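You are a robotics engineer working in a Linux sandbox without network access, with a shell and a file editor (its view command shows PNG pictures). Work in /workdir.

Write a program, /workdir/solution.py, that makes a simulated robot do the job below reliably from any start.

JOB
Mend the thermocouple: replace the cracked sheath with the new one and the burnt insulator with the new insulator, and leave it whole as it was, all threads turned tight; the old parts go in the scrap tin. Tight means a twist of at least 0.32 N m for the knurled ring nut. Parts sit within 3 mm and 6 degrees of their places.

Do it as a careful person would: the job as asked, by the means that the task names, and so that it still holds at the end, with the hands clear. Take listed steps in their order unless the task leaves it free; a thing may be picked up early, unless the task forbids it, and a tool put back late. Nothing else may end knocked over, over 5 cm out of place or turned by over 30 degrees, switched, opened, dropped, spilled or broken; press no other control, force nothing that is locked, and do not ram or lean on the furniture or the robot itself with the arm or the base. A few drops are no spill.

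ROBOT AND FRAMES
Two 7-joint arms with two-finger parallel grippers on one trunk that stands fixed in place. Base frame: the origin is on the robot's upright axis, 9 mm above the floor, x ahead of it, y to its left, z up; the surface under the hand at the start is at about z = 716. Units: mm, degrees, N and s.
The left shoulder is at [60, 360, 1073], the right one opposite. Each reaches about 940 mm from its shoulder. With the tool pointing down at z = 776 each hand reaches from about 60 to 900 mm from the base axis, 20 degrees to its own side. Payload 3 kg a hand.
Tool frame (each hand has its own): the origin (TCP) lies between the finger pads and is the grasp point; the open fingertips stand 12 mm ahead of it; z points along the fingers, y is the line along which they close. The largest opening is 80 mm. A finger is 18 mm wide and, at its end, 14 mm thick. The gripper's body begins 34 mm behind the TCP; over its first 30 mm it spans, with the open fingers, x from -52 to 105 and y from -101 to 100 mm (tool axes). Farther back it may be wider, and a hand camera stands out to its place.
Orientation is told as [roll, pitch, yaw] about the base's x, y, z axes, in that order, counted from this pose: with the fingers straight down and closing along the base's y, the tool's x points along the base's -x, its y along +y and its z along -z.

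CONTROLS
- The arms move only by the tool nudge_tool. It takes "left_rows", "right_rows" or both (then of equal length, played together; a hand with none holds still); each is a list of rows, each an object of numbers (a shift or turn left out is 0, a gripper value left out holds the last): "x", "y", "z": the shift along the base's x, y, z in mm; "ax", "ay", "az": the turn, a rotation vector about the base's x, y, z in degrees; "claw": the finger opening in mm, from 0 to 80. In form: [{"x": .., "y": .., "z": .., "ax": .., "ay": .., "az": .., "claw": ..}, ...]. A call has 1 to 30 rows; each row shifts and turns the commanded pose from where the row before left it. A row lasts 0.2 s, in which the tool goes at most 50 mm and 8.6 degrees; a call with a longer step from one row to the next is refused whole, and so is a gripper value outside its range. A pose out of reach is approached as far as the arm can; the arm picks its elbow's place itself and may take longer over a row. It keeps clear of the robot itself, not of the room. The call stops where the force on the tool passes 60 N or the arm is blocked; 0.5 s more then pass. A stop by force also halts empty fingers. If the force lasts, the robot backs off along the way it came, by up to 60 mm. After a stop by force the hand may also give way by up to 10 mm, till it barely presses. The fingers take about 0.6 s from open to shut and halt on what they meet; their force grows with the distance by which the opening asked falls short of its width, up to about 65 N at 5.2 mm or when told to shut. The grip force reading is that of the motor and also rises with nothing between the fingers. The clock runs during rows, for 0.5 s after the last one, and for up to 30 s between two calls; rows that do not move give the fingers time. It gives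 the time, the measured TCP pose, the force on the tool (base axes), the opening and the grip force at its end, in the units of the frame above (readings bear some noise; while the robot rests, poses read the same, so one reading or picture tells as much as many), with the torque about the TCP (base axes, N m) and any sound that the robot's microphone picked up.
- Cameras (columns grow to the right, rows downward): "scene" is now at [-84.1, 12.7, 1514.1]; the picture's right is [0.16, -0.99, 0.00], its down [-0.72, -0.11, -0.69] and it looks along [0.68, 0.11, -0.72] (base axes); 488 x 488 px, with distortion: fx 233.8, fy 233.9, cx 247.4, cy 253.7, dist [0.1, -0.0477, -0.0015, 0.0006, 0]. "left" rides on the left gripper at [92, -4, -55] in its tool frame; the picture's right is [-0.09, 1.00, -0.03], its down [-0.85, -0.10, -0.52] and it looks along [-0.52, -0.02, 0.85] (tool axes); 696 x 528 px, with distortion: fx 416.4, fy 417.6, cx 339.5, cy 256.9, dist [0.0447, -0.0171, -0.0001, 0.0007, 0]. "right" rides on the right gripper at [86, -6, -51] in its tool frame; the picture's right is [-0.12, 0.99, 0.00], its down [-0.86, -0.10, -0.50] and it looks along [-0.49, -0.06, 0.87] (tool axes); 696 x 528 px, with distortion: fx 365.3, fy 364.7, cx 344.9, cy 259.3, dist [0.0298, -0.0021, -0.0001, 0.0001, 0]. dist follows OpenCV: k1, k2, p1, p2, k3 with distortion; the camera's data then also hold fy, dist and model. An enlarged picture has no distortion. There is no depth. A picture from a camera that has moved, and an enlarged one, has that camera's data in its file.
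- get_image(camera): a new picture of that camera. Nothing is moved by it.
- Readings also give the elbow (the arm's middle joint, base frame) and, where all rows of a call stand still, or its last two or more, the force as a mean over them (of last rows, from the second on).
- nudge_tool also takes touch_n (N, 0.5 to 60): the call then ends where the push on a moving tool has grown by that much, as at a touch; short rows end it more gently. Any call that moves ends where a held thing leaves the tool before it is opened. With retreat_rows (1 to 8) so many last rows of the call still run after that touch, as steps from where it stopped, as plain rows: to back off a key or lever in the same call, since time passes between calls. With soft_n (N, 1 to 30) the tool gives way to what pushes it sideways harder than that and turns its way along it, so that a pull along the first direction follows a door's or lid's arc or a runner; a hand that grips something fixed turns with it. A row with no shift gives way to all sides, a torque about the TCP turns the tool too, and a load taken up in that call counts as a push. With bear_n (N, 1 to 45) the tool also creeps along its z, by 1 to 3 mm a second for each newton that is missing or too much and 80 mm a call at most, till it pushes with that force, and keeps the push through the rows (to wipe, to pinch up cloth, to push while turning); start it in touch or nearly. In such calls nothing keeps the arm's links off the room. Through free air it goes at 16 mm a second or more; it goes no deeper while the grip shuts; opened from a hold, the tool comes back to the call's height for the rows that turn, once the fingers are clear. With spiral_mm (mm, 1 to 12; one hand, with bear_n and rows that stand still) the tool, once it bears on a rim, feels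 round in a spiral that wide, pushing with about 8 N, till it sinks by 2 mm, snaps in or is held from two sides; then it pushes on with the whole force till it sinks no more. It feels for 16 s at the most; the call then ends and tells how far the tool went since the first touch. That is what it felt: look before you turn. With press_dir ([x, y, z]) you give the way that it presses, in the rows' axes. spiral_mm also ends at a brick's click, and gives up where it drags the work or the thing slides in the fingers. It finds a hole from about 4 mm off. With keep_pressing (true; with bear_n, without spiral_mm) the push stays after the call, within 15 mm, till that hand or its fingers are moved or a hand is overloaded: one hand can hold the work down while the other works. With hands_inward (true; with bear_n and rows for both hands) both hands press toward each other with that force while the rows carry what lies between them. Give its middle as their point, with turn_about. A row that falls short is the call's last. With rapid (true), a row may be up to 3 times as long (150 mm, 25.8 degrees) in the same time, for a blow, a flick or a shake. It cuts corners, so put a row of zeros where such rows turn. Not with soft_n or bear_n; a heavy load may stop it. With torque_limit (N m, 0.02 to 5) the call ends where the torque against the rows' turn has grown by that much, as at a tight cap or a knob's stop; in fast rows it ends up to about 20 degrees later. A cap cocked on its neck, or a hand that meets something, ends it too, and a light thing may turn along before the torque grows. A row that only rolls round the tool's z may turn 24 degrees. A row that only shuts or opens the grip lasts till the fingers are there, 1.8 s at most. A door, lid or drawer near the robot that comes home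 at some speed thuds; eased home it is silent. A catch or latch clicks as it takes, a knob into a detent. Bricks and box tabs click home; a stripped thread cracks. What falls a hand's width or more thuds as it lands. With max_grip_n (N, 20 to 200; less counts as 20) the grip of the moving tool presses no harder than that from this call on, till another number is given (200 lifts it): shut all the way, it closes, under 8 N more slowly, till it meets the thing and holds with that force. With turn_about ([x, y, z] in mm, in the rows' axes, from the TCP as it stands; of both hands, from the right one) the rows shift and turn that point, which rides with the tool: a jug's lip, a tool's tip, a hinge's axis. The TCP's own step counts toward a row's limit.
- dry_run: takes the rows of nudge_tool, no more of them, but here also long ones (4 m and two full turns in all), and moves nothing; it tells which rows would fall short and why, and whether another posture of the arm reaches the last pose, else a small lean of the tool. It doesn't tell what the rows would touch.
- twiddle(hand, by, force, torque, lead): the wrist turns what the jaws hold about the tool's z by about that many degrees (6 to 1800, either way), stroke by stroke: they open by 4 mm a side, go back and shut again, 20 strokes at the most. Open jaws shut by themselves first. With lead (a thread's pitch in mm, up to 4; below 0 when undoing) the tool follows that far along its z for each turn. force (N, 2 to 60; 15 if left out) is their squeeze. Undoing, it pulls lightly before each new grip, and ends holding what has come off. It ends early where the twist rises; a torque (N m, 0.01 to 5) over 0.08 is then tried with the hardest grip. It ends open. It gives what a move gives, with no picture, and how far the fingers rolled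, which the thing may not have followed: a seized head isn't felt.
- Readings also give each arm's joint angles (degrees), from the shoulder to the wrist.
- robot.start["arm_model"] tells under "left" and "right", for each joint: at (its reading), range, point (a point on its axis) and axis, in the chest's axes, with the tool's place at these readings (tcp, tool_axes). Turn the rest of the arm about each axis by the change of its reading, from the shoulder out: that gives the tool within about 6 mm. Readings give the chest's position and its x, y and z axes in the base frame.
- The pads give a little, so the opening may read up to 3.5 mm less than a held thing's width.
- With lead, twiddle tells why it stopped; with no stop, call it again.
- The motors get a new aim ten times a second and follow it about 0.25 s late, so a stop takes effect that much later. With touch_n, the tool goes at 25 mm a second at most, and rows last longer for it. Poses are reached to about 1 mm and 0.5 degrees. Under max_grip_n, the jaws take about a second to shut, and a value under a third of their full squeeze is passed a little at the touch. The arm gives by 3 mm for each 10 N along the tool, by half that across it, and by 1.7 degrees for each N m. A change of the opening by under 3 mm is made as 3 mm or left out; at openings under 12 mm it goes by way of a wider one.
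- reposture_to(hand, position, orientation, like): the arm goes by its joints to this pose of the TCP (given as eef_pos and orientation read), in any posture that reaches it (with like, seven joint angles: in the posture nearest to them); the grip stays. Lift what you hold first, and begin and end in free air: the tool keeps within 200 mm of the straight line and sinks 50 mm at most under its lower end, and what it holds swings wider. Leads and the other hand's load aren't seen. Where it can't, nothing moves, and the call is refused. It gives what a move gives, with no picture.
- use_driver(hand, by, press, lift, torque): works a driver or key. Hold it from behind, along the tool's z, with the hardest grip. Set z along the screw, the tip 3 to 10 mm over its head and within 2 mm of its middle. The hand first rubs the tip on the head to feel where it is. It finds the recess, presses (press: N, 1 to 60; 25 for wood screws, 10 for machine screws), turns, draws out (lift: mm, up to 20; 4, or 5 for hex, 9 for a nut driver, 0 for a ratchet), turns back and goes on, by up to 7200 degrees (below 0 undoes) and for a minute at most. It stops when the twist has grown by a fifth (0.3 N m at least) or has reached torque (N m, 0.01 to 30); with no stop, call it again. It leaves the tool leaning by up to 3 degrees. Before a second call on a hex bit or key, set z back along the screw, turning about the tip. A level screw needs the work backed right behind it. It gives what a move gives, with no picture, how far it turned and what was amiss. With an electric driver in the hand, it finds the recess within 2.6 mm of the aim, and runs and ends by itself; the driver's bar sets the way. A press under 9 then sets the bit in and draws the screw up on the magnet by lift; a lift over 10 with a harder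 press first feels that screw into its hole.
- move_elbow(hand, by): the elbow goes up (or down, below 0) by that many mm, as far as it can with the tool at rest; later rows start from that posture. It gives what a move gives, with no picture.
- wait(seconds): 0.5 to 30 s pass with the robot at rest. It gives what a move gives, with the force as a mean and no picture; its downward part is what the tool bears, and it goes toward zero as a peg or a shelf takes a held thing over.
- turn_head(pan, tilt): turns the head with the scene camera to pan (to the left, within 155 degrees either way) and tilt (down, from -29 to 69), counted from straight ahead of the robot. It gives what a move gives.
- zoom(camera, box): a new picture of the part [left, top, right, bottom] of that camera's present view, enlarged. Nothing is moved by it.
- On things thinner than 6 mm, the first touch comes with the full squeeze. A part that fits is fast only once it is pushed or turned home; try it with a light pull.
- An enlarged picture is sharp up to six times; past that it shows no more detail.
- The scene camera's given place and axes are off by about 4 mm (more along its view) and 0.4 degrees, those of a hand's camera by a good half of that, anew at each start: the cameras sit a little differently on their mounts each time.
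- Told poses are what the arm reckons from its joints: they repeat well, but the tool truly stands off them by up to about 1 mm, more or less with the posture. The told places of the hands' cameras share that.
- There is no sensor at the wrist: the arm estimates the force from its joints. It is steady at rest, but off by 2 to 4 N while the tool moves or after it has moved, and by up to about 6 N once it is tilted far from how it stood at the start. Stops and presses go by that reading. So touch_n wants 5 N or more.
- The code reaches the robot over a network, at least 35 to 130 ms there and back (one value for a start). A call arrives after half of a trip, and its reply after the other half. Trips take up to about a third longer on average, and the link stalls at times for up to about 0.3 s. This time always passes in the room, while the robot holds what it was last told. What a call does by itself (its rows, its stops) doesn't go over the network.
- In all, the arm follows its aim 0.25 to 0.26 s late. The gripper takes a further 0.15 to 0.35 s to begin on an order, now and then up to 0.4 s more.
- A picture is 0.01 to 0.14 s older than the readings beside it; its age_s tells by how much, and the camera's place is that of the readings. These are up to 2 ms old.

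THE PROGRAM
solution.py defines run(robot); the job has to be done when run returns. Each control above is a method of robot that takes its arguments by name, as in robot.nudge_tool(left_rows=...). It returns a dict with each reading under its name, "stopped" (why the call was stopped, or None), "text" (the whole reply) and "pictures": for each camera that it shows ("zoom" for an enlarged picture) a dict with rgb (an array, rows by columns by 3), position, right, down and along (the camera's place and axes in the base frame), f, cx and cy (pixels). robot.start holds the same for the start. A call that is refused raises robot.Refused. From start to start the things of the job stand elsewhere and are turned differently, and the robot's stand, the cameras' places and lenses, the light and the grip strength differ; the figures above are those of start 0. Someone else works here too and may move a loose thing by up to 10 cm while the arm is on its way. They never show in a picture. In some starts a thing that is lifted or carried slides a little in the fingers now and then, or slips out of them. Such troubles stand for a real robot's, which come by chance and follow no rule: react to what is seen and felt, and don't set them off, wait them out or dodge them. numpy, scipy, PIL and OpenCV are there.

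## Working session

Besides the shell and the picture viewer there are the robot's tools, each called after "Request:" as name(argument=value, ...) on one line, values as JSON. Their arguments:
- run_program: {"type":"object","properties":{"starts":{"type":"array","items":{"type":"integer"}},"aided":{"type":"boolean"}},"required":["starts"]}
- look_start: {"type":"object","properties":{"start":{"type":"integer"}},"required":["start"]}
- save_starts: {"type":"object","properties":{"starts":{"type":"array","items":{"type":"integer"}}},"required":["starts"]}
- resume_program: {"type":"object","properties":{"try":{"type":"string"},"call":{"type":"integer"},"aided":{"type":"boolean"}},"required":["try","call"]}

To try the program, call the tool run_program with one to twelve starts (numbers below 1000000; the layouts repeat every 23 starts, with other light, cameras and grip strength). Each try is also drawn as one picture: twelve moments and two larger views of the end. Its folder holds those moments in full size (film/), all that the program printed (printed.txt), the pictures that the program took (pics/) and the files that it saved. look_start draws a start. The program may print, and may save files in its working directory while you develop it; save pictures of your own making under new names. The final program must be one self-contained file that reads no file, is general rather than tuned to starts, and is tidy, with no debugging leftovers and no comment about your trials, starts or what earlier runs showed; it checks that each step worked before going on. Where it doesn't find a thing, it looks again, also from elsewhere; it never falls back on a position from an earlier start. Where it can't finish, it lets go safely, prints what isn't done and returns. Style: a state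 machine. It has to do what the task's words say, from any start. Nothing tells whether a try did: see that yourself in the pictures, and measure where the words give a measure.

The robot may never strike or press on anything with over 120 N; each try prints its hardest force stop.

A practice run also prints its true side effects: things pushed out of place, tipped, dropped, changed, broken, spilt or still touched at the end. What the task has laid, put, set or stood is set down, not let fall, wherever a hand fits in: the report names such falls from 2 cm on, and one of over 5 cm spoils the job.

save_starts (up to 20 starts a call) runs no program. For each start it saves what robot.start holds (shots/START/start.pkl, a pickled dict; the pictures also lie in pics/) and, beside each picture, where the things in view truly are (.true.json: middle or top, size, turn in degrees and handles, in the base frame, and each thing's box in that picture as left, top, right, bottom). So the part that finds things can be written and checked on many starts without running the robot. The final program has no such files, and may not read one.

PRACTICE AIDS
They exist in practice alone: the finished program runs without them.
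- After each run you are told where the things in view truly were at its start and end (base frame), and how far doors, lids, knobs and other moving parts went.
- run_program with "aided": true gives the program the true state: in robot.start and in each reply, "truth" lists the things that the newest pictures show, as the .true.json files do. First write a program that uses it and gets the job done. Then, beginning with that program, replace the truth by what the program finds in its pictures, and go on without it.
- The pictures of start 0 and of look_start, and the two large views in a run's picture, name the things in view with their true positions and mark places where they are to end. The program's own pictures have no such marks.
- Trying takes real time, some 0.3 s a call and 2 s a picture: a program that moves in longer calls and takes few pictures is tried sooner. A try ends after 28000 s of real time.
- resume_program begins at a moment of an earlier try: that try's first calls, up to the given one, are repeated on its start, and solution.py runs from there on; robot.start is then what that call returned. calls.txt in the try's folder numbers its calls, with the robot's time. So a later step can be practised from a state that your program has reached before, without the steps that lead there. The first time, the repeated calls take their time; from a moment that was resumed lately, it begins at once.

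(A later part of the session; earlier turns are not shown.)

View /workdir/v/t.jpg

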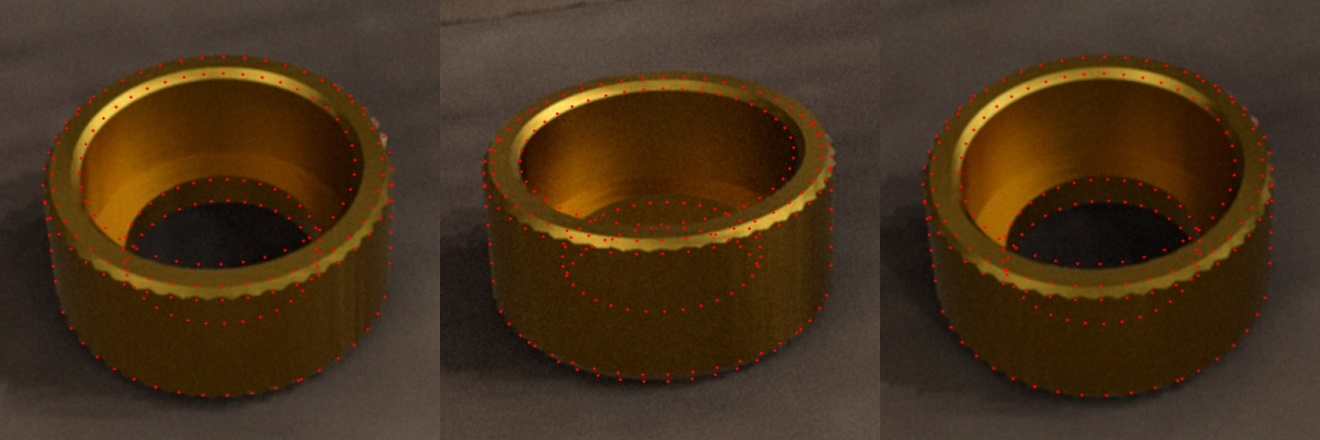

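```bash
cd /workdir && wc -l src/*.py && cat src/8_worker.py
```

```text
    77 src/1_geometry.py
   229 src/2_arm.py
   153 src/3_camera.py
   323 src/4_shapes.py
   321 src/5_survey.py
   189 src/6_bench.py
   270 src/7_planner.py
   394 src/8_worker.py
   297 src/9_job.py
  2253 total


# ----------------------------------------------------------------------------- handling

BENCH_HEIGHT = 720.0  # roughly; the cameras measure it
SURVEY_HEIGHT = 1110.0
FROM_THE_FRONT, FROM_ABOVE = attitude(180, [-15, 30])


class Worker:
    """The two hands at the bench: looks at parts, takes them, sets them down and mounts them."""

    def __init__(self, robot):
        self.hands = [Hand(robot, side) for side in SIDES]
        self.bench = None

    def planner(self, part=None):
        return Planner(self.bench, self.hands, part)

    def nearest_hand(self, point):
        return min(self.hands, key=lambda hand: np.linalg.norm(hand.chain.shoulder - point))

    # Getting about

    def bring(self, hand, stance, over=0.0, gap=None):
        """Brings a hand to a stance, or so far over it, with the other hand out of the way."""
        for other in self.hands:
            if other is not hand:
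                self.park(other)
        self.go(hand, stance.pad + over * UP, stance.tool, stance.q, gap)

    def go(self, hand, pad, tool, q=None, gap=None):
        hand.is_parked = False
        if q is None:
            q = hand.chain.postures(pad[None], tool[None])[0][0]
        route = self.planner(hand.load).route(hand, pad, tool, q) if self.bench else []
        hand.travel(route + [(pad, tool)])
        hand.raise_elbow()
        if gap is not None and abs(gap - hand.gap()) > 2:
            hand.set_gap(gap)

    def park(self, hand):
        if not hand.is_parked:
            out = -hand.chain.inward
            self.go(hand, np.array([390, 550 * out, SURVEY_HEIGHT]), attitude(180 + 30 * out, 0))
            hand.is_parked = True

    # Looking

    def sweep(self, ahead=570.0, lean=5.0):
        """Wide views of the whole bench, three from each hand."""
        views = []
        for hand, other in (self.hands[::-1], self.hands):
            self.park(other)
            for aside in (480, 280, 80) if hand.is_parked else (80, 280, 480):
                pad = np.array([ahead, -hand.chain.inward * aside, SURVEY_HEIGHT])
                self.go(hand, pad, attitude(180, lean), gap=80)
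                views.append(hand.camera.look())
        return views

    def look(self, hand, point, span, distance, part=None, **attitudes):
        """Goes to see a point, which may be a part's, and returns an enlarged view of it."""
        stance = self.planner(part or hand.load).viewpoint(hand, point, distance, **attitudes)
        if not np.isfinite(stance.cost):
            raise Setback(f"the {hand.side} hand finds nowhere to look from")
        self.bring(hand, stance, gap=None if hand.load else 60)
        view = hand.camera.look_at(point, span)
        return view.without(hand.load_at(hand.pose())) if hand.load else view

    def sight_thermocouple(self, hand, like, without=None):
        """The thermocouple as this hand sees it in about that attitude, and the view."""
        body = self.bench.thermocouple(without)
        view = self.look(hand, body.foot + 85 * UP, 170, 190, like=like)
        return align(body, view, 4), view

    def sight_seat(self, hand, part, like):
        """How far over its seat a part is on the thermocouple; infinite if it is not there."""
        head, view = self.sight_thermocouple(hand, like, without=part)
        seat = self.bench.seated(part).shifted(head.foot - self.bench.head.foot)
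        sideways = unit(np.cross(UP, seat.foot - view.place()))
        seen, _ = search(seat.shifted(4 * UP), [view], [7 * UP, 2.4 * sideways], 0.6)
        seen = fit(seen, [view], freedom([2 * UP, sideways]), 1)
        if part.shape is not INSULATOR:
            hung = hanging_over(seat, head.foot[2] + head.height - seat.foot[2], view)
            if match(hung, [view]) > max(match(seen, [view]) + 0.1, 0.38):
                seen = hung
        return seen.foot[2] - seat.foot[2] if shows(view, seen, part.cue, 0.3) else np.inf

    def sight_tip(self, hand):
        """How far aside of its known place the hand sees what its load is to go over."""
        body = self.bench.thermocouple()
        if hand.load.shape is NUT:
            body = replace(body, shapes=(raised(SHEATH_TIP, -78),))
            body = body.shifted((SEAT + 78) * self.bench.scale * UP)
        view = hand.camera.look_at(body.middle, 50 + body.height)
        view = view.without(hand.load_at(hand.pose()))
        seen = align(body, view, 4.5)
        return at_height(seen.foot - body.foot, 0) * (match(seen, [view]) > 0.3)

    def sight_load(self, hand):
        """Measures how the part sits in the jaws now; it may have slid."""
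        expected, (x, y, z) = hand.load_at(hand.pose()), hand.pose()[1].T
        view = hand.camera.look_at(expected.middle, 50 + expected.height).including(expected)
        steady = align(expected, view, 2.5)
        if hand.load.shape is SHEATH:
            steady = fit(steady, [view], freedom(view.axes().T[:2], [0.5 * x, 0.5 * z]), 1)
        slid = fit(slid_between(expected, y, view), [view], freedom([x, y, z], [y]))
        doubt = 0.11 + np.linalg.norm(slid.middle - steady.middle) / 200
        if match(slid, [view]) > match(steady, [view]) + doubt:
            steady = slid
        if not hand.grips(steady) or match(steady, [view]) < 0.25:
            raise Setback(f"the {hand.load.name} does not sit in the jaws as it was taken")
        hand.holds(hand.load, steady)

    def sight_loose(self, hand, part, like, reach=14.0, proofs=None):
        """Measures where a loose part is, from a second side if need be.
        A proof is how much of its outline and of its colour are enough."""
        proofs = proofs or [(0.36 if part.cue is brown else 0.48, 0.1)]  # the bench is brown too
        body, ground, tried = part.body, self.bench.ground(), []
        spot = at_height(body.middle, pick(ground, cells(body.middle)))
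        for _ in range(2):
            view = self.look(hand, body.middle, 42 + 2 * reach + body.height, 215, part,
                             like=like, unlike=tried)
            for ways, within, more in (([body], 14, 0.08),
                                       (stances(part.shape, body.size, spot), reach, 0.0)):
                seen = max(locate(ways, [view], within, ground), key=lambda way: match(way, [view]))
                if any(shows(view, seen, part.cue, outline + more, colour)
                       for outline, colour in proofs):
                    self.bench.note(part, seen)
                    return
            tried.append(hand.aim[1])
        part.where = Where.LOST
        raise Setback(f"the {part.name} is not where it was")

    def check_tin(self, part):
        """Sees that a part lies in the tin, whose shade may hide its colour or its outline."""
        self.sight_loose(self.nearest_hand(part.body.foot), part, FROM_ABOVE, reach=45,
                         proofs=((0.38, -1.0), (0.25, 0.6)))
        if part.where is not Where.SCRAPPED:
            raise Setback(f"the {part.name} is not in the tin")

    def find(self, part, views):
        """Has a close look at the places where wide views seem to show a lost part."""
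        for body in list(self.bench.candidates(part, Survey(views, self.bench.floor)))[:2]:
            self.bench.note(part, body)
            with contextlib.suppress(Setback):
                return self.sight_loose(self.nearest_hand(body.foot), part, FROM_THE_FRONT)

    # Handling

    def fetch(self, part, goals, grips=None, hands=None):
        """Takes a part in a grip that suits a goal; on the way it may be set down and regripped."""
        for _ in range(5):
            leg = self.planner(part).next_leg(goals, grips, hands)
            if part.where is not Where.MOUNTED:
                self.sight_loose(leg.hand, part, leg.take.tool)
                leg = self.planner(part).next_leg(goals, grips, hands)
            self.take(part, leg)
            self.lift(leg.hand)
            if leg.is_last:
                return leg
            self.set_down(leg.hand, leg.put)
        raise Setback(f"the {part.name} gets no nearer to its place")

    def take(self, part, leg):
        """Comes down round a part and shuts the jaws on it."""
        hand, stance = leg.hand, leg.take
        hand.grip, opening = leg.grip, 80.0 if part.hang else leg.grip.opening(stance.body)
        under = self.bench.thermocouple() if part.where is Where.MOUNTED else stance.body
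        over = under.skin()[:, 2].max() + 25 - stance.pad[2]
        self.bring(hand, stance, over, gap=opening)
        if part.where is not Where.MOUNTED:
            view = hand.camera.look_at(part.body.middle, 40 + part.body.height)
            if view.sees(view.project(part.body.middle)) \
                    and not shows(view, align(part.body, view, 3), part.cue, 0.25):
                part.where = Where.LOST
                raise Setback(f"the {part.name} has moved")
        if not hand.feel(stance.pad, 8):
            if hand.aim[0][2] > stance.pad[2] + 3:
                raise Setback(f"the fingers met something on the way to the {part.name}")
            hand.shift(0.8 * UP)
        hand.set_gap(0)
        if not hand.grips(stance.body):
            hand.set_gap(opening)
            raise Setback(f"the jaws missed the {part.name}")
        hand.holds(part, stance.body)

    def lift(self, hand):
        """Draws the held part straight up, off the thermocouple if it is on it."""
        body, head = hand.load_at(hand.pose()), self.bench.thermocouple()
        on_it = np.linalg.norm((body.foot - head.foot)[:2]) < 10
        rise = head.foot[2] + head.height + 6 - body.foot[2] if on_it else 10.0
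        if not hand.feel(hand.aim[0] + rise * UP, 45) or not hand.grips(body):
            raise Setback(f"the {hand.load.name} did not come up")

    def pose_for(self, hand, goal):
        """The aim that brings the held part to a goal."""
        body, (pad, tool) = hand.load_at(hand.pose()), hand.aim
        sine = np.cross(body.axes[:, 2], goal.axes[:, 2])
        spin = turn(np.degrees(np.arcsin(sine @ tool[:, 1])) * tool[:, 1])
        point, place = (body.foot, goal.foot) if goal.tilt < 25 else (body.middle, goal.middle)
        return place + spin @ (pad - point), spin @ tool

    def set_down(self, hand, stance):
        """Lowers the held part until it rests, and lets go."""
        self.bring(hand, stance, 45)
        if not hand.grip.shoves:
            self.sight_load(hand)
        pad, tool = self.pose_for(hand, stance.body)
        hand.travel([(pad + 35 * UP, tool)])
        if hand.feel(pad + 8 * UP, 8):
            hand.feel(pad - 10 * UP, 6, step=1.5)
        if hand.aim[0][2] > pad[2] + 10 or not hand.grips(stance.body):
            raise Setback(f"the {hand.load.name} met something on its way down")
        self.release(hand)

    def release(self, hand):
        part, body = hand.load, hand.load_at(hand.pose())
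        hand.set_gap(grip_width(body, hand.grip) + JAW_ROOM)
        hand.load = None
        self.bench.note(part, at_rest(body))
        hand.shift(20 * UP, step=10)

    def put_aside(self, hand):
        """Sets the held part down on a free spot, upright if the grip allows it."""
        part, planner = hand.load, self.planner(hand.load)
        for poses in (self.bench.free_spots(part, 8), *(poses for _, poses in planner.stopovers())):
            stance = planner.stance(hand, poses, hand.grip)
            if np.isfinite(stance.cost):
                return self.set_down(hand, stance)
        raise Setback(f"there is no room for the {part.name}")

    def move_aside(self, part):
        leg = self.fetch(part, self.bench.free_spots(part, 5))
        self.set_down(leg.hand, leg.put)

    def scrap(self, part):
        """Lays a part into the tin, after a look at where the tin is now."""
        bench = self.bench
        leg = self.fetch(part, bench.room_in_tin(part))
        view = self.look(leg.hand, bench.tin.middle, 400, 300, like=leg.put.tool)
        tin = fit(search(bench.tin, [view], 8 * FLAT, 1.5)[0], [view], ON_BENCH)
        if match(tin, [view]) < 0.4:
            tin = Survey([leg.hand.camera.look()], bench.floor).tin(bench.top, None)
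        if not tin:
            raise Setback("the tin is not where it was")
        bench.note_tin(tin)
        stance = self.planner(part).stance(leg.hand, bench.room_in_tin(part), leg.grip)
        if not np.isfinite(stance.cost):
            raise Setback(f"the {part.name} cannot be laid into the tin in this grip")
        self.set_down(leg.hand, stance)
        self.check_tin(part)

    def thread_on(self, hand, stance):
        """Lowers the held part over the thermocouple till it rests; how far over its seat?"""
        part, head = hand.load, self.bench.thermocouple()
        seat = self.bench.seated(part)
        over = head.foot[2] + head.height - seat.foot[2]
        self.bring(hand, stance, over + 26)
        self.sight_load(hand)
        pad, tool = self.pose_for(hand, seat)
        hand.travel([(pad + (over + 9) * UP, tool)])
        entry = pad + self.sight_tip(hand)
        hand.home_in(entry + (over + (-9 if part.shape is NUT else 4)) * UP)
        for _ in range(3):
            if hand.feel(at_height(hand.aim[0], pad[2] + 22), 10) or hand.feel_round() < 2:
                break
        if hand.aim[0][2] < pad[2] + 23:
            if part.shape is NUT and hand.aim[0][2] > pad[2] + 15:
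                hand.feel(pad + 14 * UP, 10, step=2)
            hand.feel(at_height(hand.aim[0], pad[2] - 4), 7, step=1)
        if not hand.grips(seat):
            raise Setback(f"the {part.name} left the jaws")
        return hand.aim[0][2] - pad[2]

    def put_on(self, hand, stance, slack):
        """Threads the held part on until it gets within some slack of its seat."""
        for _ in range(3):
            if self.thread_on(hand, stance) < slack:
                return
            self.lift(hand)
        raise Setback(f"the {hand.load.name} does not go down to its seat")

    def mount(self, part):
        """Puts an insulator or the sheath onto its seat, and sees that it is there."""
        best_lean, most_lean = (15, 45) if part.shape is SHEATH else (30, 65)
        grips = [grip for grip in grips_for(part.shape, best_lean) if -30 < grip.lean < most_lean]
        leg = self.fetch(part, [self.bench.seated(part)], grips)
        self.put_on(leg.hand, leg.put, 8)
        self.release(leg.hand)
        self.check_seat(part, leg.hand, leg.put.tool)
        if not part.is_seated:
            raise Setback(f"the {part.name} is not on its seat")

    def check_seat(self, part, hand=None, like=FROM_THE_FRONT):
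        """Looks whether a part is on the thermocouple, from a second side if need be."""
        hand = hand or self.nearest_hand(self.bench.head.foot)
        part.where = Where.MOUNTED
        for tool in (like, attitude(180 - 70 * hand.chain.inward, -15)):
            rise = self.sight_seat(hand, part, tool)
            if np.isfinite(rise):
                part.body = self.bench.seated(part).shifted(rise * UP)
                part.hang = rise if rise > 10 else 0.0
                return
        part.where, part.hang = Where.LOST, 0.0

    def still_holds(self, hand):
        """Shuts the jaws anew to learn whether the load is in them; if not, they open."""
        if hand.load:
            on_head = np.linalg.norm((hand.aim[0] - self.bench.head.foot)[:2]) < 20
            if hand.set_gap(0) < 8 or on_head and not hand.grips(hand.load.body):
                hand.load.where, hand.load = Where.LOST, None
                hand.set_gap(max(hand.gap(), 16) + JAW_ROOM)
        return hand.load is not None

    def empty_hand(self, hand):
        """Sets down what a hand holds; by touch alone if it can't be seen how the part sits."""
        hand.travel([])
        for step in (self.lift, self.put_aside):
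            with contextlib.suppress(Setback):
                if self.still_holds(hand):
                    step(hand)
        if self.still_holds(hand):
            part = hand.load
            hand.feel(at_height(hand.aim[0], self.bench.floor), 6, step=3)
            self.release(hand)
            part.where = Where.LOST


class Thread:
    """Turns the ring nut stroke by stroke, following its thread."""
    PITCH = 1.0
    FULL_TWIST = 0.65  # N m; well over what counts as tight, as the reading is rough
    LEAST_TWIST = 0.48  # for pads that slip before that, once the nut is past where it was

    def __init__(self, arc, nut):
        self.hand, self.nut, self.foot = arc.hand, nut, nut.body.foot.copy()
        self.is_gripped = True
        self.first = bearing(arc.take.tool[:, 0])
        self.last = self.first + (bearing(arc.put.tool[:, 0]) - self.first) % 360

    def heading(self, tool):
        return self.first + wrap(bearing(tool[:, 0]) - self.first)

    def let_go(self):
        self.hand.load, self.nut.where, self.is_gripped = None, Where.MOUNTED, False
        self.nut.body = standing([NUT], self.foot, self.nut.body.size)
        self.hand.set_gap(grip_width(self.nut.body) + 10)
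        if not self.hand.aim_is_sure:
            self.hand.travel([])

    def regrip(self, heading):
        """Opens the jaws, goes round the nut to a heading, and shuts them again."""
        hand, body = self.hand, self.nut.body
        pose = self.foot + (body.height - NUT_GRIP.depth) * UP, attitude(heading, NUT_GRIP.lean)
        self.let_go()
        self.is_gripped = True
        hand.travel([pose])
        hand.raise_elbow()
        hand.set_gap(0)
        if not hand.grips(body):
            raise Setback("the jaws missed the nut")
        self.centre()

    def centre(self):
        """The nut draws the shut jaws to its true axis; the next grips are aimed there."""
        (pad, tool), across = self.hand.pose(), self.hand.aim[1][:, 1]
        self.foot += 0.6 * ((pad - self.foot) @ across) * at_height(across, 0)

    def stroke(self, heading, swing=8.0, **options):
        """Turns the nut to a heading of the hand. Returns the angle, and why it ended early."""
        hand, (pad, tool) = self.hand, self.hand.aim
        start = self.heading(tool)
        angles = np.linspace(0, heading - start, int(abs(heading - start) / (0.95 * swing)) + 2)[1:]
        poses = [(self.foot + turn(a * UP) @ (pad - self.foot) + self.PITCH * a / 360 * UP,
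                  turn(a * UP) @ tool) for a in angles]
        stopped = hand.play(hand.rows_through(poses), **options)
        turned = self.heading(hand.pose()[1]) - start
        self.foot[2] += self.PITCH * turned / 360
        self.centre()
        return turned, stopped

    def comes_off(self):
        """Tries the nut with a light pull."""
        hand = self.hand
        (pad, tool), before = hand.aim, hand.pose()[0][2]
        hand.play(hand.rows_through([(pad + 4 * UP, tool)], step=2))
        rise = hand.pose()[0][2] - before
        if rise > 3 and hand.grips(self.nut.body):
            hand.holds(self.nut, replace(self.nut.body, foot=self.foot + rise * UP))
            self.is_gripped = False
            return True
        hand.play(hand.rows_through([(pad, tool)]))
        return False
```

```bash
cd /workdir && cat src/9_job.py
```

```text
# ----------------------------------------------------------------------------- the job

class State(Enum):
    SURVEY = "finding the thermocouple, the tin and the things round them"
    FIND_PARTS = "finding the new parts"
    CLEAR_WAY = "making room for the hand round the nut"
    UNDO_NUT = "taking the ring nut off"
    SCRAP_SHEATH = "putting the cracked sheath into the tin"
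    READ_STACK = "finding the burnt insulator"
    UNSTACK = "taking off the insulators above the burnt one"
    SCRAP_INSULATOR = "putting the burnt insulator into the tin"
    RESTACK = "threading on the new insulator and those above it"
    FIT_SHEATH = "putting on the new sheath"
    FIT_NUT = "putting the ring nut back"
    TIGHTEN = "turning the ring nut tight"
    VERIFY = "checking the work"
    RECOVER = "taking stock after a setback"
    DONE = "done"
    GIVE_UP = "giving up"


class Job:
    """The state machine. Each state has the method of its name, which returns the next state."""
    SETBACKS_PER_STATE = 7

    def __init__(self, robot):
        self.robot, self.worker = robot, Worker(robot)
        self.state = self.interrupted = State.SURVEY
        self.setbacks = collections.Counter()
        self.nut = Part("ring nut", NUT, brass, Where.MOUNTED, seat=NUT_HOME)
        self.old_sheath = Part("cracked sheath", SHEATH, brown, Where.MOUNTED)
        self.new_sheath = Part("new sheath", SHEATH, white, Where.LOST)
        self.new_insulator = Part("new insulator", INSULATOR, white, Where.LOST)
        self.stack = [Part("sound insulator", INSULATOR, white, Where.MOUNTED,
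                           seat=SEAT + k * INSULATOR.height) for k in range(3)]
        self.burnt, self.above_burnt = None, []
        self.wide_views, self.thread = [], None
        self.undone = 0.0  # how far the nut is turned back from where it was

    @property
    def bench(self):
        return self.worker.bench

    @property
    def is_threaded(self):
        """Whether a hand is at the nut while the nut is on its thread."""
        return self.thread is not None and self.thread.is_gripped

    def run(self):
        while self.state not in (State.DONE, State.GIVE_UP):
            try:
                self.state = getattr(self, self.state.name.lower())()
            except (Setback, self.robot.Refused) as trouble:
                print(f"Setback while {self.state.value}: {trouble}")
                if self.state is not State.RECOVER:
                    self.interrupted = self.state
                self.setbacks[self.interrupted] += 1
                hopeless = self.setbacks[self.interrupted] > self.SETBACKS_PER_STATE
                self.state = State.GIVE_UP if hopeless else State.RECOVER
        self.finish()

    def survey(self):
        worker, tries = self.worker, self.setbacks[State.SURVEY]
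        views = worker.sweep(ahead=570 + 60 * ((tries + 1) % 3 - 1))
        head = Survey(views, BENCH_HEIGHT).thermocouple()
        if not head:
            raise Setback("the thermocouple is not to be seen")
        survey = Survey(views, head.foot[2])
        worker.bench = Bench(head, survey.bench_top(head.foot), survey.leaflet())
        mounted = [*self.stack, self.old_sheath, self.nut]
        self.bench.parts = [*mounted, self.new_sheath, self.new_insulator]
        head = calibrate(head, self.views_round(head, views))
        survey = Survey(views, head.foot[2])
        bench = self.bench
        bench.head, bench.plate = replace(head, shapes=bench.head.shapes), survey.plate(head)
        self.find_furniture(views)
        for part in mounted:
            part.body = bench.seated(part)
        self.wide_views = views
        return State.FIND_PARTS

    def views_round(self, head, wide_views):
        """Close views of the thermocouple by both hands; the nearer also adds wide views."""
        far, near = sorted(self.worker.hands,
                           key=lambda hand: -np.linalg.norm(hand.chain.shoulder - head.foot))
        views = []
        for hand, count in ((far, 2), (near, 4)):
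            tools = []
            with contextlib.suppress(Setback):
                for _ in range(count):
                    views.append(self.worker.look(hand, head.middle, 180, 260,
                                                  like=FROM_THE_FRONT, unlike=tools))
                    tools.append(hand.aim[1])
                    if hand is near and len(tools) > 1:
                        wide_views.append(hand.camera.look())
        return views

    def find_parts(self):
        self.find_lost(self.wide_views)
        self.wide_views.clear()
        return State.CLEAR_WAY

    def find_lost(self, views):
        """Finds every part whose place is unknown, with other views if these don't show it.
        An old part that stays hidden does not hold up the mending; it is sought at the end."""
        can_wait = () if self.interrupted is State.VERIFY else (self.old_sheath, self.burnt)
        for part in self.bench.parts:
            if part.where is Where.LOST:
                self.worker.find(part, views)
            for ahead, lean in ((650, -10), (600, 25)):
                if part.where is Where.LOST:
                    self.worker.find(part, self.worker.sweep(ahead, lean))
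            if part.where is Where.LOST and part not in can_wait:
                raise Setback(f"the {part.name} is not to be seen")

    def clear_way(self):
        """Moves a new part aside if it would cramp the hand that turns the nut."""
        worker, nut = self.worker, self.bench.seated(self.nut)
        for part in (self.new_sheath, self.new_insulator):
            is_near = np.linalg.norm((part.body.middle - nut.foot)[:2]) < 170
            if is_near and self.setbacks[self.state] < 2:
                cramped, free = worker.planner().stroke(nut), worker.planner(part).stroke(nut)
                if cramped.cost > free.cost + 3:
                    worker.move_aside(part)
        return State.UNDO_NUT

    def arc(self):
        nut = self.nut.body if self.nut.where is Where.MOUNTED else self.bench.seated(self.nut)
        arc = self.worker.planner().stroke(nut)
        if not np.isfinite(arc.cost):
            raise Setback("no hand has room to turn the nut")
        return arc

    def undo_nut(self):
        if self.nut.where is Where.MOUNTED:
            arc = self.arc()
            self.worker.take(self.nut, arc)
            thread = self.thread = Thread(arc, self.nut)
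            while True:
                turned, stopped = thread.stroke(thread.last)
                self.undone += turned
                if stopped or self.undone > 360 * (12 + 2 * self.setbacks[self.state]):
                    thread.let_go()
                    raise Setback("the nut does not come undone")
                if self.undone > 360 * 4 and thread.comes_off():
                    break
                thread.regrip(thread.first)
            felt_at = at_height(thread.foot, self.bench.floor)
            self.bench.head = replace(self.bench.head, foot=felt_at)
            self.worker.lift(arc.hand)
            self.worker.put_aside(arc.hand)
        return State.FIT_NUT if self.new_sheath.where is Where.MOUNTED else State.SCRAP_SHEATH

    def scrap_sheath(self):
        if self.old_sheath.where in (Where.MOUNTED, Where.LOOSE):
            self.worker.scrap(self.old_sheath)
        return State.READ_STACK

    def read_stack(self):
        """The burnt insulator is the dark one of the three."""
        if self.old_sheath.where is Where.MOUNTED:
            return State.SCRAP_SHEATH
        hand = self.worker.nearest_hand(self.bench.head.foot)
        heading = bearing(hand.chain.shoulder - self.bench.head.foot)
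        heading += 30 * self.setbacks[self.state]
        head, view = self.worker.sight_thermocouple(hand, attitude(heading, -15))
        facing = level(bearing(view.place() - head.foot) + np.arange(-40, 41, 10))
        flank = INSULATOR.radius * facing + np.arange(6, 17, 2)[:, None, None] * UP
        flanks = (view.project(head.world(flank + part.seat * UP)) for part in self.stack)
        tones = np.array([np.median(pick(view.tone, pixels)) for pixels in flanks])
        if np.sort(tones)[1] - tones.min() < 0.3:
            raise Setback("no insulator is clearly the burnt one")
        self.burnt, *self.above_burnt = self.stack[tones.argmin():]
        self.burnt.name, self.burnt.cue = "burnt insulator", black
        self.new_insulator.seat = self.burnt.seat
        return State.UNSTACK

    def unstack(self):
        for part in reversed(self.above_burnt):
            if part.where is Where.MOUNTED:
                self.worker.move_aside(part)
        return State.SCRAP_INSULATOR

    def scrap_insulator(self):
        if self.burnt.where in (Where.MOUNTED, Where.LOOSE):
            self.worker.scrap(self.burnt)
        return State.RESTACK

    def restack(self):
        if self.burnt.where is Where.MOUNTED:
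            return State.SCRAP_INSULATOR
        for part in (self.new_insulator, *self.above_burnt):
            if part.where is not Where.MOUNTED:
                self.worker.mount(part)
        return State.FIT_SHEATH

    def fit_sheath(self):
        if self.new_sheath.where is not Where.MOUNTED:
            self.worker.mount(self.new_sheath)
        return State.FIT_NUT

    def fit_nut(self):
        arc = self.arc()
        if self.nut.where is Where.MOUNTED:
            self.worker.take(self.nut, replace(arc, take=arc.put))
        else:
            self.worker.fetch(self.nut, [arc.put.body], [NUT_GRIP], [arc.hand])
            self.worker.put_on(arc.hand, arc.put, 12)
            seen = arc.hand.load_at(arc.hand.pose())
            came_off_at = arc.put.body.foot[2] + Thread.PITCH * np.clip(self.undone / 360, 4, 8)
            arc.hand.holds(self.nut, replace(seen, foot=at_height(seen.foot, came_off_at)))
        self.thread = Thread(arc, self.nut)
        return State.TIGHTEN

    def tighten(self):
        """Turns the nut down. It is tight once a slow stroke meets the twist at once."""
        thread, is_seated = self.thread, False
        while self.undone > -360 * 3:
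            end, swing = (thread.last - 30, 2.0) if is_seated else (thread.first, 8.0)
            twist = Thread.FULL_TWIST if self.undone > -180 else Thread.LEAST_TWIST
            turned, stopped = thread.stroke(end, swing, torque_limit=twist)
            self.undone += turned
            if is_seated and stopped and turned > -6:
                thread.let_go()
                return State.VERIFY
            is_seated = bool(stopped)
            thread.regrip(thread.last)
        raise Setback("the nut does not get tight")

    def verify(self):
        """The nut must be all the way down, and the old parts must be seen in the tin."""
        worker = self.worker
        worker.check_seat(self.nut, self.thread.hand)
        if self.nut.where is not Where.MOUNTED:
            raise Setback("the nut is not to be seen on the thermocouple")
        if self.nut.body.foot[2] > self.bench.seated(self.nut).foot[2] + 2.5:
            self.state = State.UNDO_NUT
            raise Setback("the nut has bound before it was home")
        self.find_furniture(worker.sweep())
        for part in (self.old_sheath, self.burnt):
            if part.where is Where.LOST:
                raise Setback(f"the {part.name} is missing")
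            if part.where is Where.SCRAPPED:
                worker.check_tin(part)
            else:
                worker.scrap(part)
        return State.DONE

    def find_furniture(self, views):
        """Finds the tin and the peg board; once found, they may still be moved."""
        bench, survey = self.bench, Survey(views, self.bench.floor)
        tin = survey.tin(bench.top, bench.tin)
        if not tin:
            raise Setback("the tin is not to be seen")
        bench.note_tin(tin)
        bench.board = survey.board(bench.scale, bench.top, bench.board)

    def recover(self):
        """Frees the hands and looks where things are; then the interrupted step begins anew."""
        if self.interrupted is State.SURVEY:
            return State.SURVEY
        if self.is_threaded:
            self.thread.let_go()
        for hand in self.worker.hands:
            self.worker.empty_hand(hand)
        taken = [(part.shape, part.seat) for part in self.bench.parts if part.is_seated]
        for part in self.bench.parts:
            if (part.hang or part.where is Where.LOST) and (part.shape, part.seat) not in taken:
                self.worker.check_seat(part)
        views = self.worker.sweep()
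        self.find_furniture(views)
        self.find_lost(views)
        for part in self.bench.parts:
            if part.hang:
                self.worker.move_aside(part)
        return State.FIT_NUT if self.interrupted is State.TIGHTEN else self.interrupted

    def finish(self):
        with contextlib.suppress(Setback, self.robot.Refused):
            if self.is_threaded:
                self.thread.let_go()
        for step in (self.worker.empty_hand, self.worker.park):
            for hand in self.worker.hands:
                with contextlib.suppress(Setback, self.robot.Refused):
                    step(hand)
        steps = list(State)
        if self.state is State.GIVE_UP:
            left = steps[steps.index(self.interrupted):steps.index(State.RECOVER)]
            print("Not done: " + "; ".join(step.value for step in left) + ".")
        else:
            print("The thermocouple is mended, and the old parts are in the scrap tin.")


def run(robot):
    Job(robot).run()
```

```bash
cd /workdir && sed -n 1,140p src/4_shapes.py && cat src/6_bench.py
```

```text
# ----------------------------------------------------------------------------- shapes

class Turned:
    """A turned shape. Its profile is a list of (radius, height), from the foot up the outside;
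    its bore, if it has one, is listed likewise."""

    def __init__(self, profile, at=(0.0, 0.0), bore=()):
        self.profile, self.bore = np.array(profile, float), np.reshape(bore, (-1, 2))
        self.at = at_height(at, 0)
        self.radius, self.height = self.profile.max(axis=0)
        self.normals = unit(np.diff(self.profile, axis=0)[:, ::-1] * [1, -1])
        self.rings = np.vstack([np.linspace(a, b, int(np.linalg.norm(b - a) / 4) + 2)
                                for a, b in zip(self.profile, self.profile[1:])])
        self.hoops = self.at + np.array([r * level(np.arange(0.0, 360, 15)) + h * UP
                                         for r, h in self.rings])

    def edges(self, eye):
        """Points and directions along the rims and the flanks that face an eye."""
        eye = eye - self.at
        out, toward = np.hypot(*eye[:2]) + 1e-6, bearing(eye)
        points, directions = [], []
        for k, (r, h) in enumerate(self.profile):
            angles = np.linspace(0, 360, int(10 * np.sqrt(r)), endpoint=False)
            rim = r * level(angles) + h * UP
            sight = unit(eye - rim)
            sight = np.column_stack([(sight * level(angles)).sum(axis=1), sight[:, 2]])
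            faces = (sight @ self.normals[max(k - 1, 0):k + 1].T > 0.1).any(axis=1)
            points.append(rim[faces])
            directions.append(level(angles + 90)[faces])
        for r, h in self.bore:
            angles = np.linspace(0, 360, int(10 * np.sqrt(r)), endpoint=False)
            points.append(r * level(angles) + h * UP)
            directions.append(level(angles + 90))
        for (r0, h0), (r1, h1), (across, up) in zip(self.profile, self.profile[1:], self.normals):
            cosine = (r0 - up / across * (eye[2] - h0)) / out if across > 0.1 else 1.0
            count = int(np.hypot(r1 - r0, h1 - h0) / 2.5) if abs(cosine) < 1 else 0
            for sign in (1, -1) if count else ():
                side = level(toward + sign * np.degrees(np.arccos(cosine)))
                for part, piece in zip((points, directions),
                                       stitches(r0 * side + h0 * UP, r1 * side + h1 * UP, count)):
                    part.append(piece)
        return np.vstack(points) + self.at, np.vstack(directions)

    def hides(self, points, eye):
        """Which points it hides from an eye."""
        points, sight = points - self.at, eye - points

        def misses(rings):
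            share = (rings[:, 1] - points[:, 2:]) / (sight[:, 2:] + 1e-9)
            passes = points[:, None, :2] + share[..., None] * sight[:, None, :2]
            return (np.linalg.norm(passes, axis=2) - rings[:, 0]) * (share > 1e-4)

        hidden = (misses(self.rings) < -0.1).any(axis=1)
        in_bore = np.linalg.norm(points[:, :2], axis=1) < self.bore[:, 0].max(initial=-1) + 0.05
        return hidden & (~in_bore | (misses(self.bore) > 0.05).any(axis=1))

    def skin(self):
        return self.hoops.reshape(-1, 3)

    def pieces(self):
        """The shape cut into thin slices, each as the points of its two rims."""
        return np.concatenate([self.hoops[:-1], self.hoops[1:]], axis=1)


class Block:
    """A box that stands on the ground. With a wall's thickness, it is an open, rounded tin."""

    def __init__(self, width, length, height, wall=0.0):
        self.half, self.height, self.wall = np.array([width, length, 0]) / 2, height, wall
        self.radius = float(np.linalg.norm(self.half))

    def edges(self, eye):
        lines = []
        for heading in (0, 90, 180, 270):
            out, along = level(heading), level(heading + 90)
            middle, reach = out * self.half, abs(along @ self.half) - 4 * self.wall
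            offsets = [self.height * UP]
            if (eye - middle) @ out > 0:
                offsets.append(0 * UP)
            if self.wall:
                offsets.append(self.height * UP - self.wall * out)
            lines += [stitches(*middle + offset + np.outer([-reach, reach], along), int(reach / 3))
                      for offset in offsets]
        return tuple(np.vstack(part) for part in zip(*lines))

    def hides(self, points, eye):
        return np.zeros(len(points), bool)

    def skin(self):
        return box_surface(-self.half, self.half + self.height * UP, 999)


def stitches(start, end, count):
    """Points spread along a line, and the line's direction at each."""
    points = start + np.outer((np.arange(count) + 0.5) / count, end - start)
    return points, np.tile(unit(end - start), (count, 1))


@dataclass(frozen=True, eq=False)
class Body:
    """Shapes at a place: the middle of their foot, their axes, and their size along each."""
    shapes: tuple
    foot: np.ndarray
    axes: np.ndarray
    size: np.ndarray

    @property
    def height(self):
        return max(shape.height for shape in self.shapes) * self.size[2]

    @property
    def radius(self):
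        return self.shapes[0].radius * self.size[0]

    @property
    def middle(self):
        return self.foot + self.axes[:, 2] * self.height / 2

    @property
    def tilt(self):
        return float(np.degrees(np.arccos(np.clip(self.axes[2, 2], -1, 1))))

    def world(self, points):
        return self.foot + (points * self.size) @ self.axes.T

    def local(self, points):
        return (points - self.foot) @ self.axes / self.size

    def hides(self, point, view):
        return any(shape.hides(self.local(point[None]), self.local(view.place()))[0]
                   for shape in self.shapes)

    def silhouette(self, view):
        """A mask of where the body is in a view."""
        def filled(points):
            pixels = np.round(view.project(self.world(points))).astype(np.int32)
            return cv2.fillConvexPoly(np.zeros_like(view.open), cv2.convexHull(pixels), 1)



# ----------------------------------------------------------------------------- the bench

class Where(Enum):
    MOUNTED = auto()
    LOOSE = auto()
    HELD = auto()
    SCRAPPED = auto()
    LOST = auto()


@dataclass(eq=False)
class Part:
    name: str
    shape: Turned
    cue: object
    where: Where
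    body: Body = None
    seat: float = SEAT  # the height of its foot on the thermocouple
    hang: float = 0.0  # how far over that it has stuck

    @property
    def is_seated(self):
        return self.where is Where.MOUNTED and not self.hang


class Bench:
    """What is known of the things on the bench."""

    def __init__(self, head, top, leaflet):
        self.head, self.backdrop = replace(head, shapes=(HEAD, WIRE)), np.zeros(top.shape)
        if leaflet is not None:
            start, end = leaflet
            along = unit(end - start)
            behind, aside = ((CHART - start[:2]) @ way[:2] for way in (np.cross(along, UP), along))
            within = (aside > 0) & (aside < np.linalg.norm(end - start))
            self.backdrop = within * np.clip(1.8 * behind, 0, 300)
        self.top = top & (self.backdrop == 0)
        self.plate = self.board = self.tin = None
        self.parts = []

    @property
    def floor(self):
        return self.head.foot[2]

    @property
    def scale(self):
        return self.head.size[0]

    def seated(self, part):
        return replace(self.head, shapes=(part.shape,)).shifted(part.seat * self.scale * UP)

    def thermocouple(self, without=None):
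        """The head with all that is mounted on it."""
        mounted = [raised(part.shape, part.seat + part.hang) for part in self.parts
                   if part.where is Where.MOUNTED and part is not without]
        return replace(self.head, shapes=(HEAD, WIRE, *mounted))

    def lying_about(self, without=None):
        return [part.body for part in self.parts
                if part.where in (Where.LOOSE, Where.SCRAPPED) and part is not without]

    def note(self, part, body):
        """Notes that a part lies or stands there."""
        in_tin = (np.abs(self.tin.local(body.middle)[:2]) < TIN.half[:2]).all()
        part.body, part.where = body, Where.SCRAPPED if in_tin else Where.LOOSE

    def note_tin(self, tin):
        """Notes where the tin is now; what lies in it has gone along."""
        for part in self.parts:
            if part.where is Where.SCRAPPED:
                part.body = part.body.shifted(tin.foot - self.tin.foot)
        self.tin = tin

    def ground(self):
        """Charts the height at which a part would rest."""
        chart = np.full(self.top.shape, self.floor, np.float32)
        for body in (self.plate, self.board):
            if body:
                paint(chart, body.skin(), self.floor + body.shapes[0].height * body.size[2])
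        if self.tin:
            paint(chart, self.tin.skin(), self.floor + TIN_FLOOR)
        return chart

    def heights(self, without=None):
        """Charts how high things stand; those whose place is less sure are drawn larger."""
        chart = self.ground()
        if self.tin:
            rim = cv2.convexHull(np.round(cells(self.tin.skin())).astype(np.int32))
            cv2.polylines(chart, [rim], True, self.floor + self.tin.height + 3, int(10 / CELL))
        turned = [self.thermocouple(without), replace(self.head, shapes=(CLAMPS,))]
        turned += [replace(self.board, shapes=PEGS)] if self.board else []
        pieces = [body.world(piece) for body in turned + self.lying_about(without)
                  for shape in body.shapes for piece in shape.pieces()]
        for piece in sorted(pieces, key=lambda piece: piece[:, 2].max()):
            paint(chart, piece, piece[:, 2].max())
        return np.maximum(chart, self.floor + self.backdrop).astype(np.float32)

    def candidates(self, part, survey):
        """Where wide views seem to show a lost part, away from things whose places are known."""
        others = [body.changed(np.pad([0.2, 0.2, 0.03], (6, 0))) for body in self.lying_about()]
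        screens, ground = [self.thermocouple(), *others], np.where(self.top, self.ground(), np.inf)
        for body in screens:
            paint(ground, body.skin(), np.inf)
        for body, score in survey.parts(part.shape, self.scale, part.cue, ground, screens):
            if score > 0.08 and np.isfinite(pick(ground, cells(body.middle))):
                paint(ground, body.skin(), np.inf)
                yield body

    def free_spots(self, part, count):
        """Poses for a part on the bare bench, near the thermocouple but not in the way."""
        bare = self.top & (self.heights(part) < self.floor + 1)
        room, inland = room_within(bare), room_within(self.top)
        away = np.linalg.norm(CHART - self.head.foot[:2], axis=2)
        fits = (room > part.body.radius + 22) & (inland > 80) & (away > 105 + part.body.height)
        merit = 200 + np.minimum(room, 75) - 0.15 * away - 0.05 * (CHART[..., 0] - 600)
        return tuple(standing([part.shape], at_height(spot, self.floor), self.scale)
                     for spot in peaks(merit * fits, count, 90))

    def room_in_tin(self, part):
        """Poses for a part on the tin's floor, clear of what is in it. Only a short part stands."""
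        heights, floor = self.heights(part), self.floor + TIN_FLOOR
        room = room_within(heights < floor + 0.5)
        upright, poses = standing([part.shape], self.tin.foot, self.scale), []
        places = [(0, -22), (0, 22)]  # the sheath leaves one end free
        if part.shape is INSULATOR:
            places = itertools.product(range(-26, 27, 13), range(-48, 49, 16))
        for place in places:
            spot = at_height(self.tin.world(at_height(place, 0)), floor)
            if part.shape is SHEATH or part.body.tilt > 45:
                poses += [resting(upright, heading, ON_ITS_SIDE[part.shape], spot)
                          for heading in range(0, 360, 15)]
            else:
                poses.append(replace(upright, foot=spot))
        spare = np.array([pick(room, cells(pose.skin())).min() for pose in poses])
        return tuple(itertools.compress(poses, spare > min(0.5 * spare.max(), 12)))


def room_within(region):
    """Charts how far it is to the edge of a region."""
    return cv2.distanceTransform(region.astype(np.uint8), cv2.DIST_L2, 5) * CELL


def paint(chart, points, value):
    """Fills in the ground under some points."""
    hull = cv2.convexHull(np.round(16 * cells(points)).astype(np.int32))
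    cv2.fillConvexPoly(chart, hull, float(value), shift=4)


class Relief:
    """The heights of things, swollen by several margins, to tell how near points come to them."""
    MARGINS = (0, 2, 5, 11, 24)
    WEIGHTS = (0.35, 0.12, 0.03)  # of the three wide margins
    LAST_RESORT = 25.0  # the cost of passing within the narrow one

    def __init__(self, bench, without=None):
        heights, ground = bench.heights(without), bench.ground()
        self.ground = ground
        standing_up = np.where(heights > ground + 0.5, heights, 0)
        self.layers = np.dstack([
            np.maximum(cv2.dilate(standing_up, disc(margin)) + margin,
                       cv2.dilate(ground, disc(margin)) + min(margin, 1.5))
            for margin in self.MARGINS])

    def depths(self, points, margin=None):
        """How far points lie under the relief swollen by one margin, or by each."""
        depths = pick(self.layers, cells(points)) - points[..., 2:]
        return depths if margin is None else depths[..., self.MARGINS.index(margin)]

    def crowding(self, points):
        """A cost for each set of points; infinite where one of them would touch."""
        counts = (self.depths(points) > 0).sum(axis=-2)
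        costs = self.LAST_RESORT * (counts[:, 1] > 0) + np.sqrt(counts[:, 2:]) @ self.WEIGHTS
        return np.where(counts[:, 0] > 0, np.inf, costs)

    def screens(self, point, eyes):
        """From which eyes something stands in the way of a point."""
        sight = point + unit(eyes - point)[:, None] * np.arange(25.0, 220, 3)[:, None]
        return (self.depths(sight, 5) > 0).any(axis=1)


def disc(radius):
    return cv2.getStructuringElement(cv2.MORPH_ELLIPSE, (2 * int(radius / CELL) + 1,) * 2)


def placed(points, pads, tools):
    """Points given in tool axes, at each of many poses."""
    return pads[:, None].astype(np.float32) + points @ np.swapaxes(tools, 1, 2).astype(np.float32)
```

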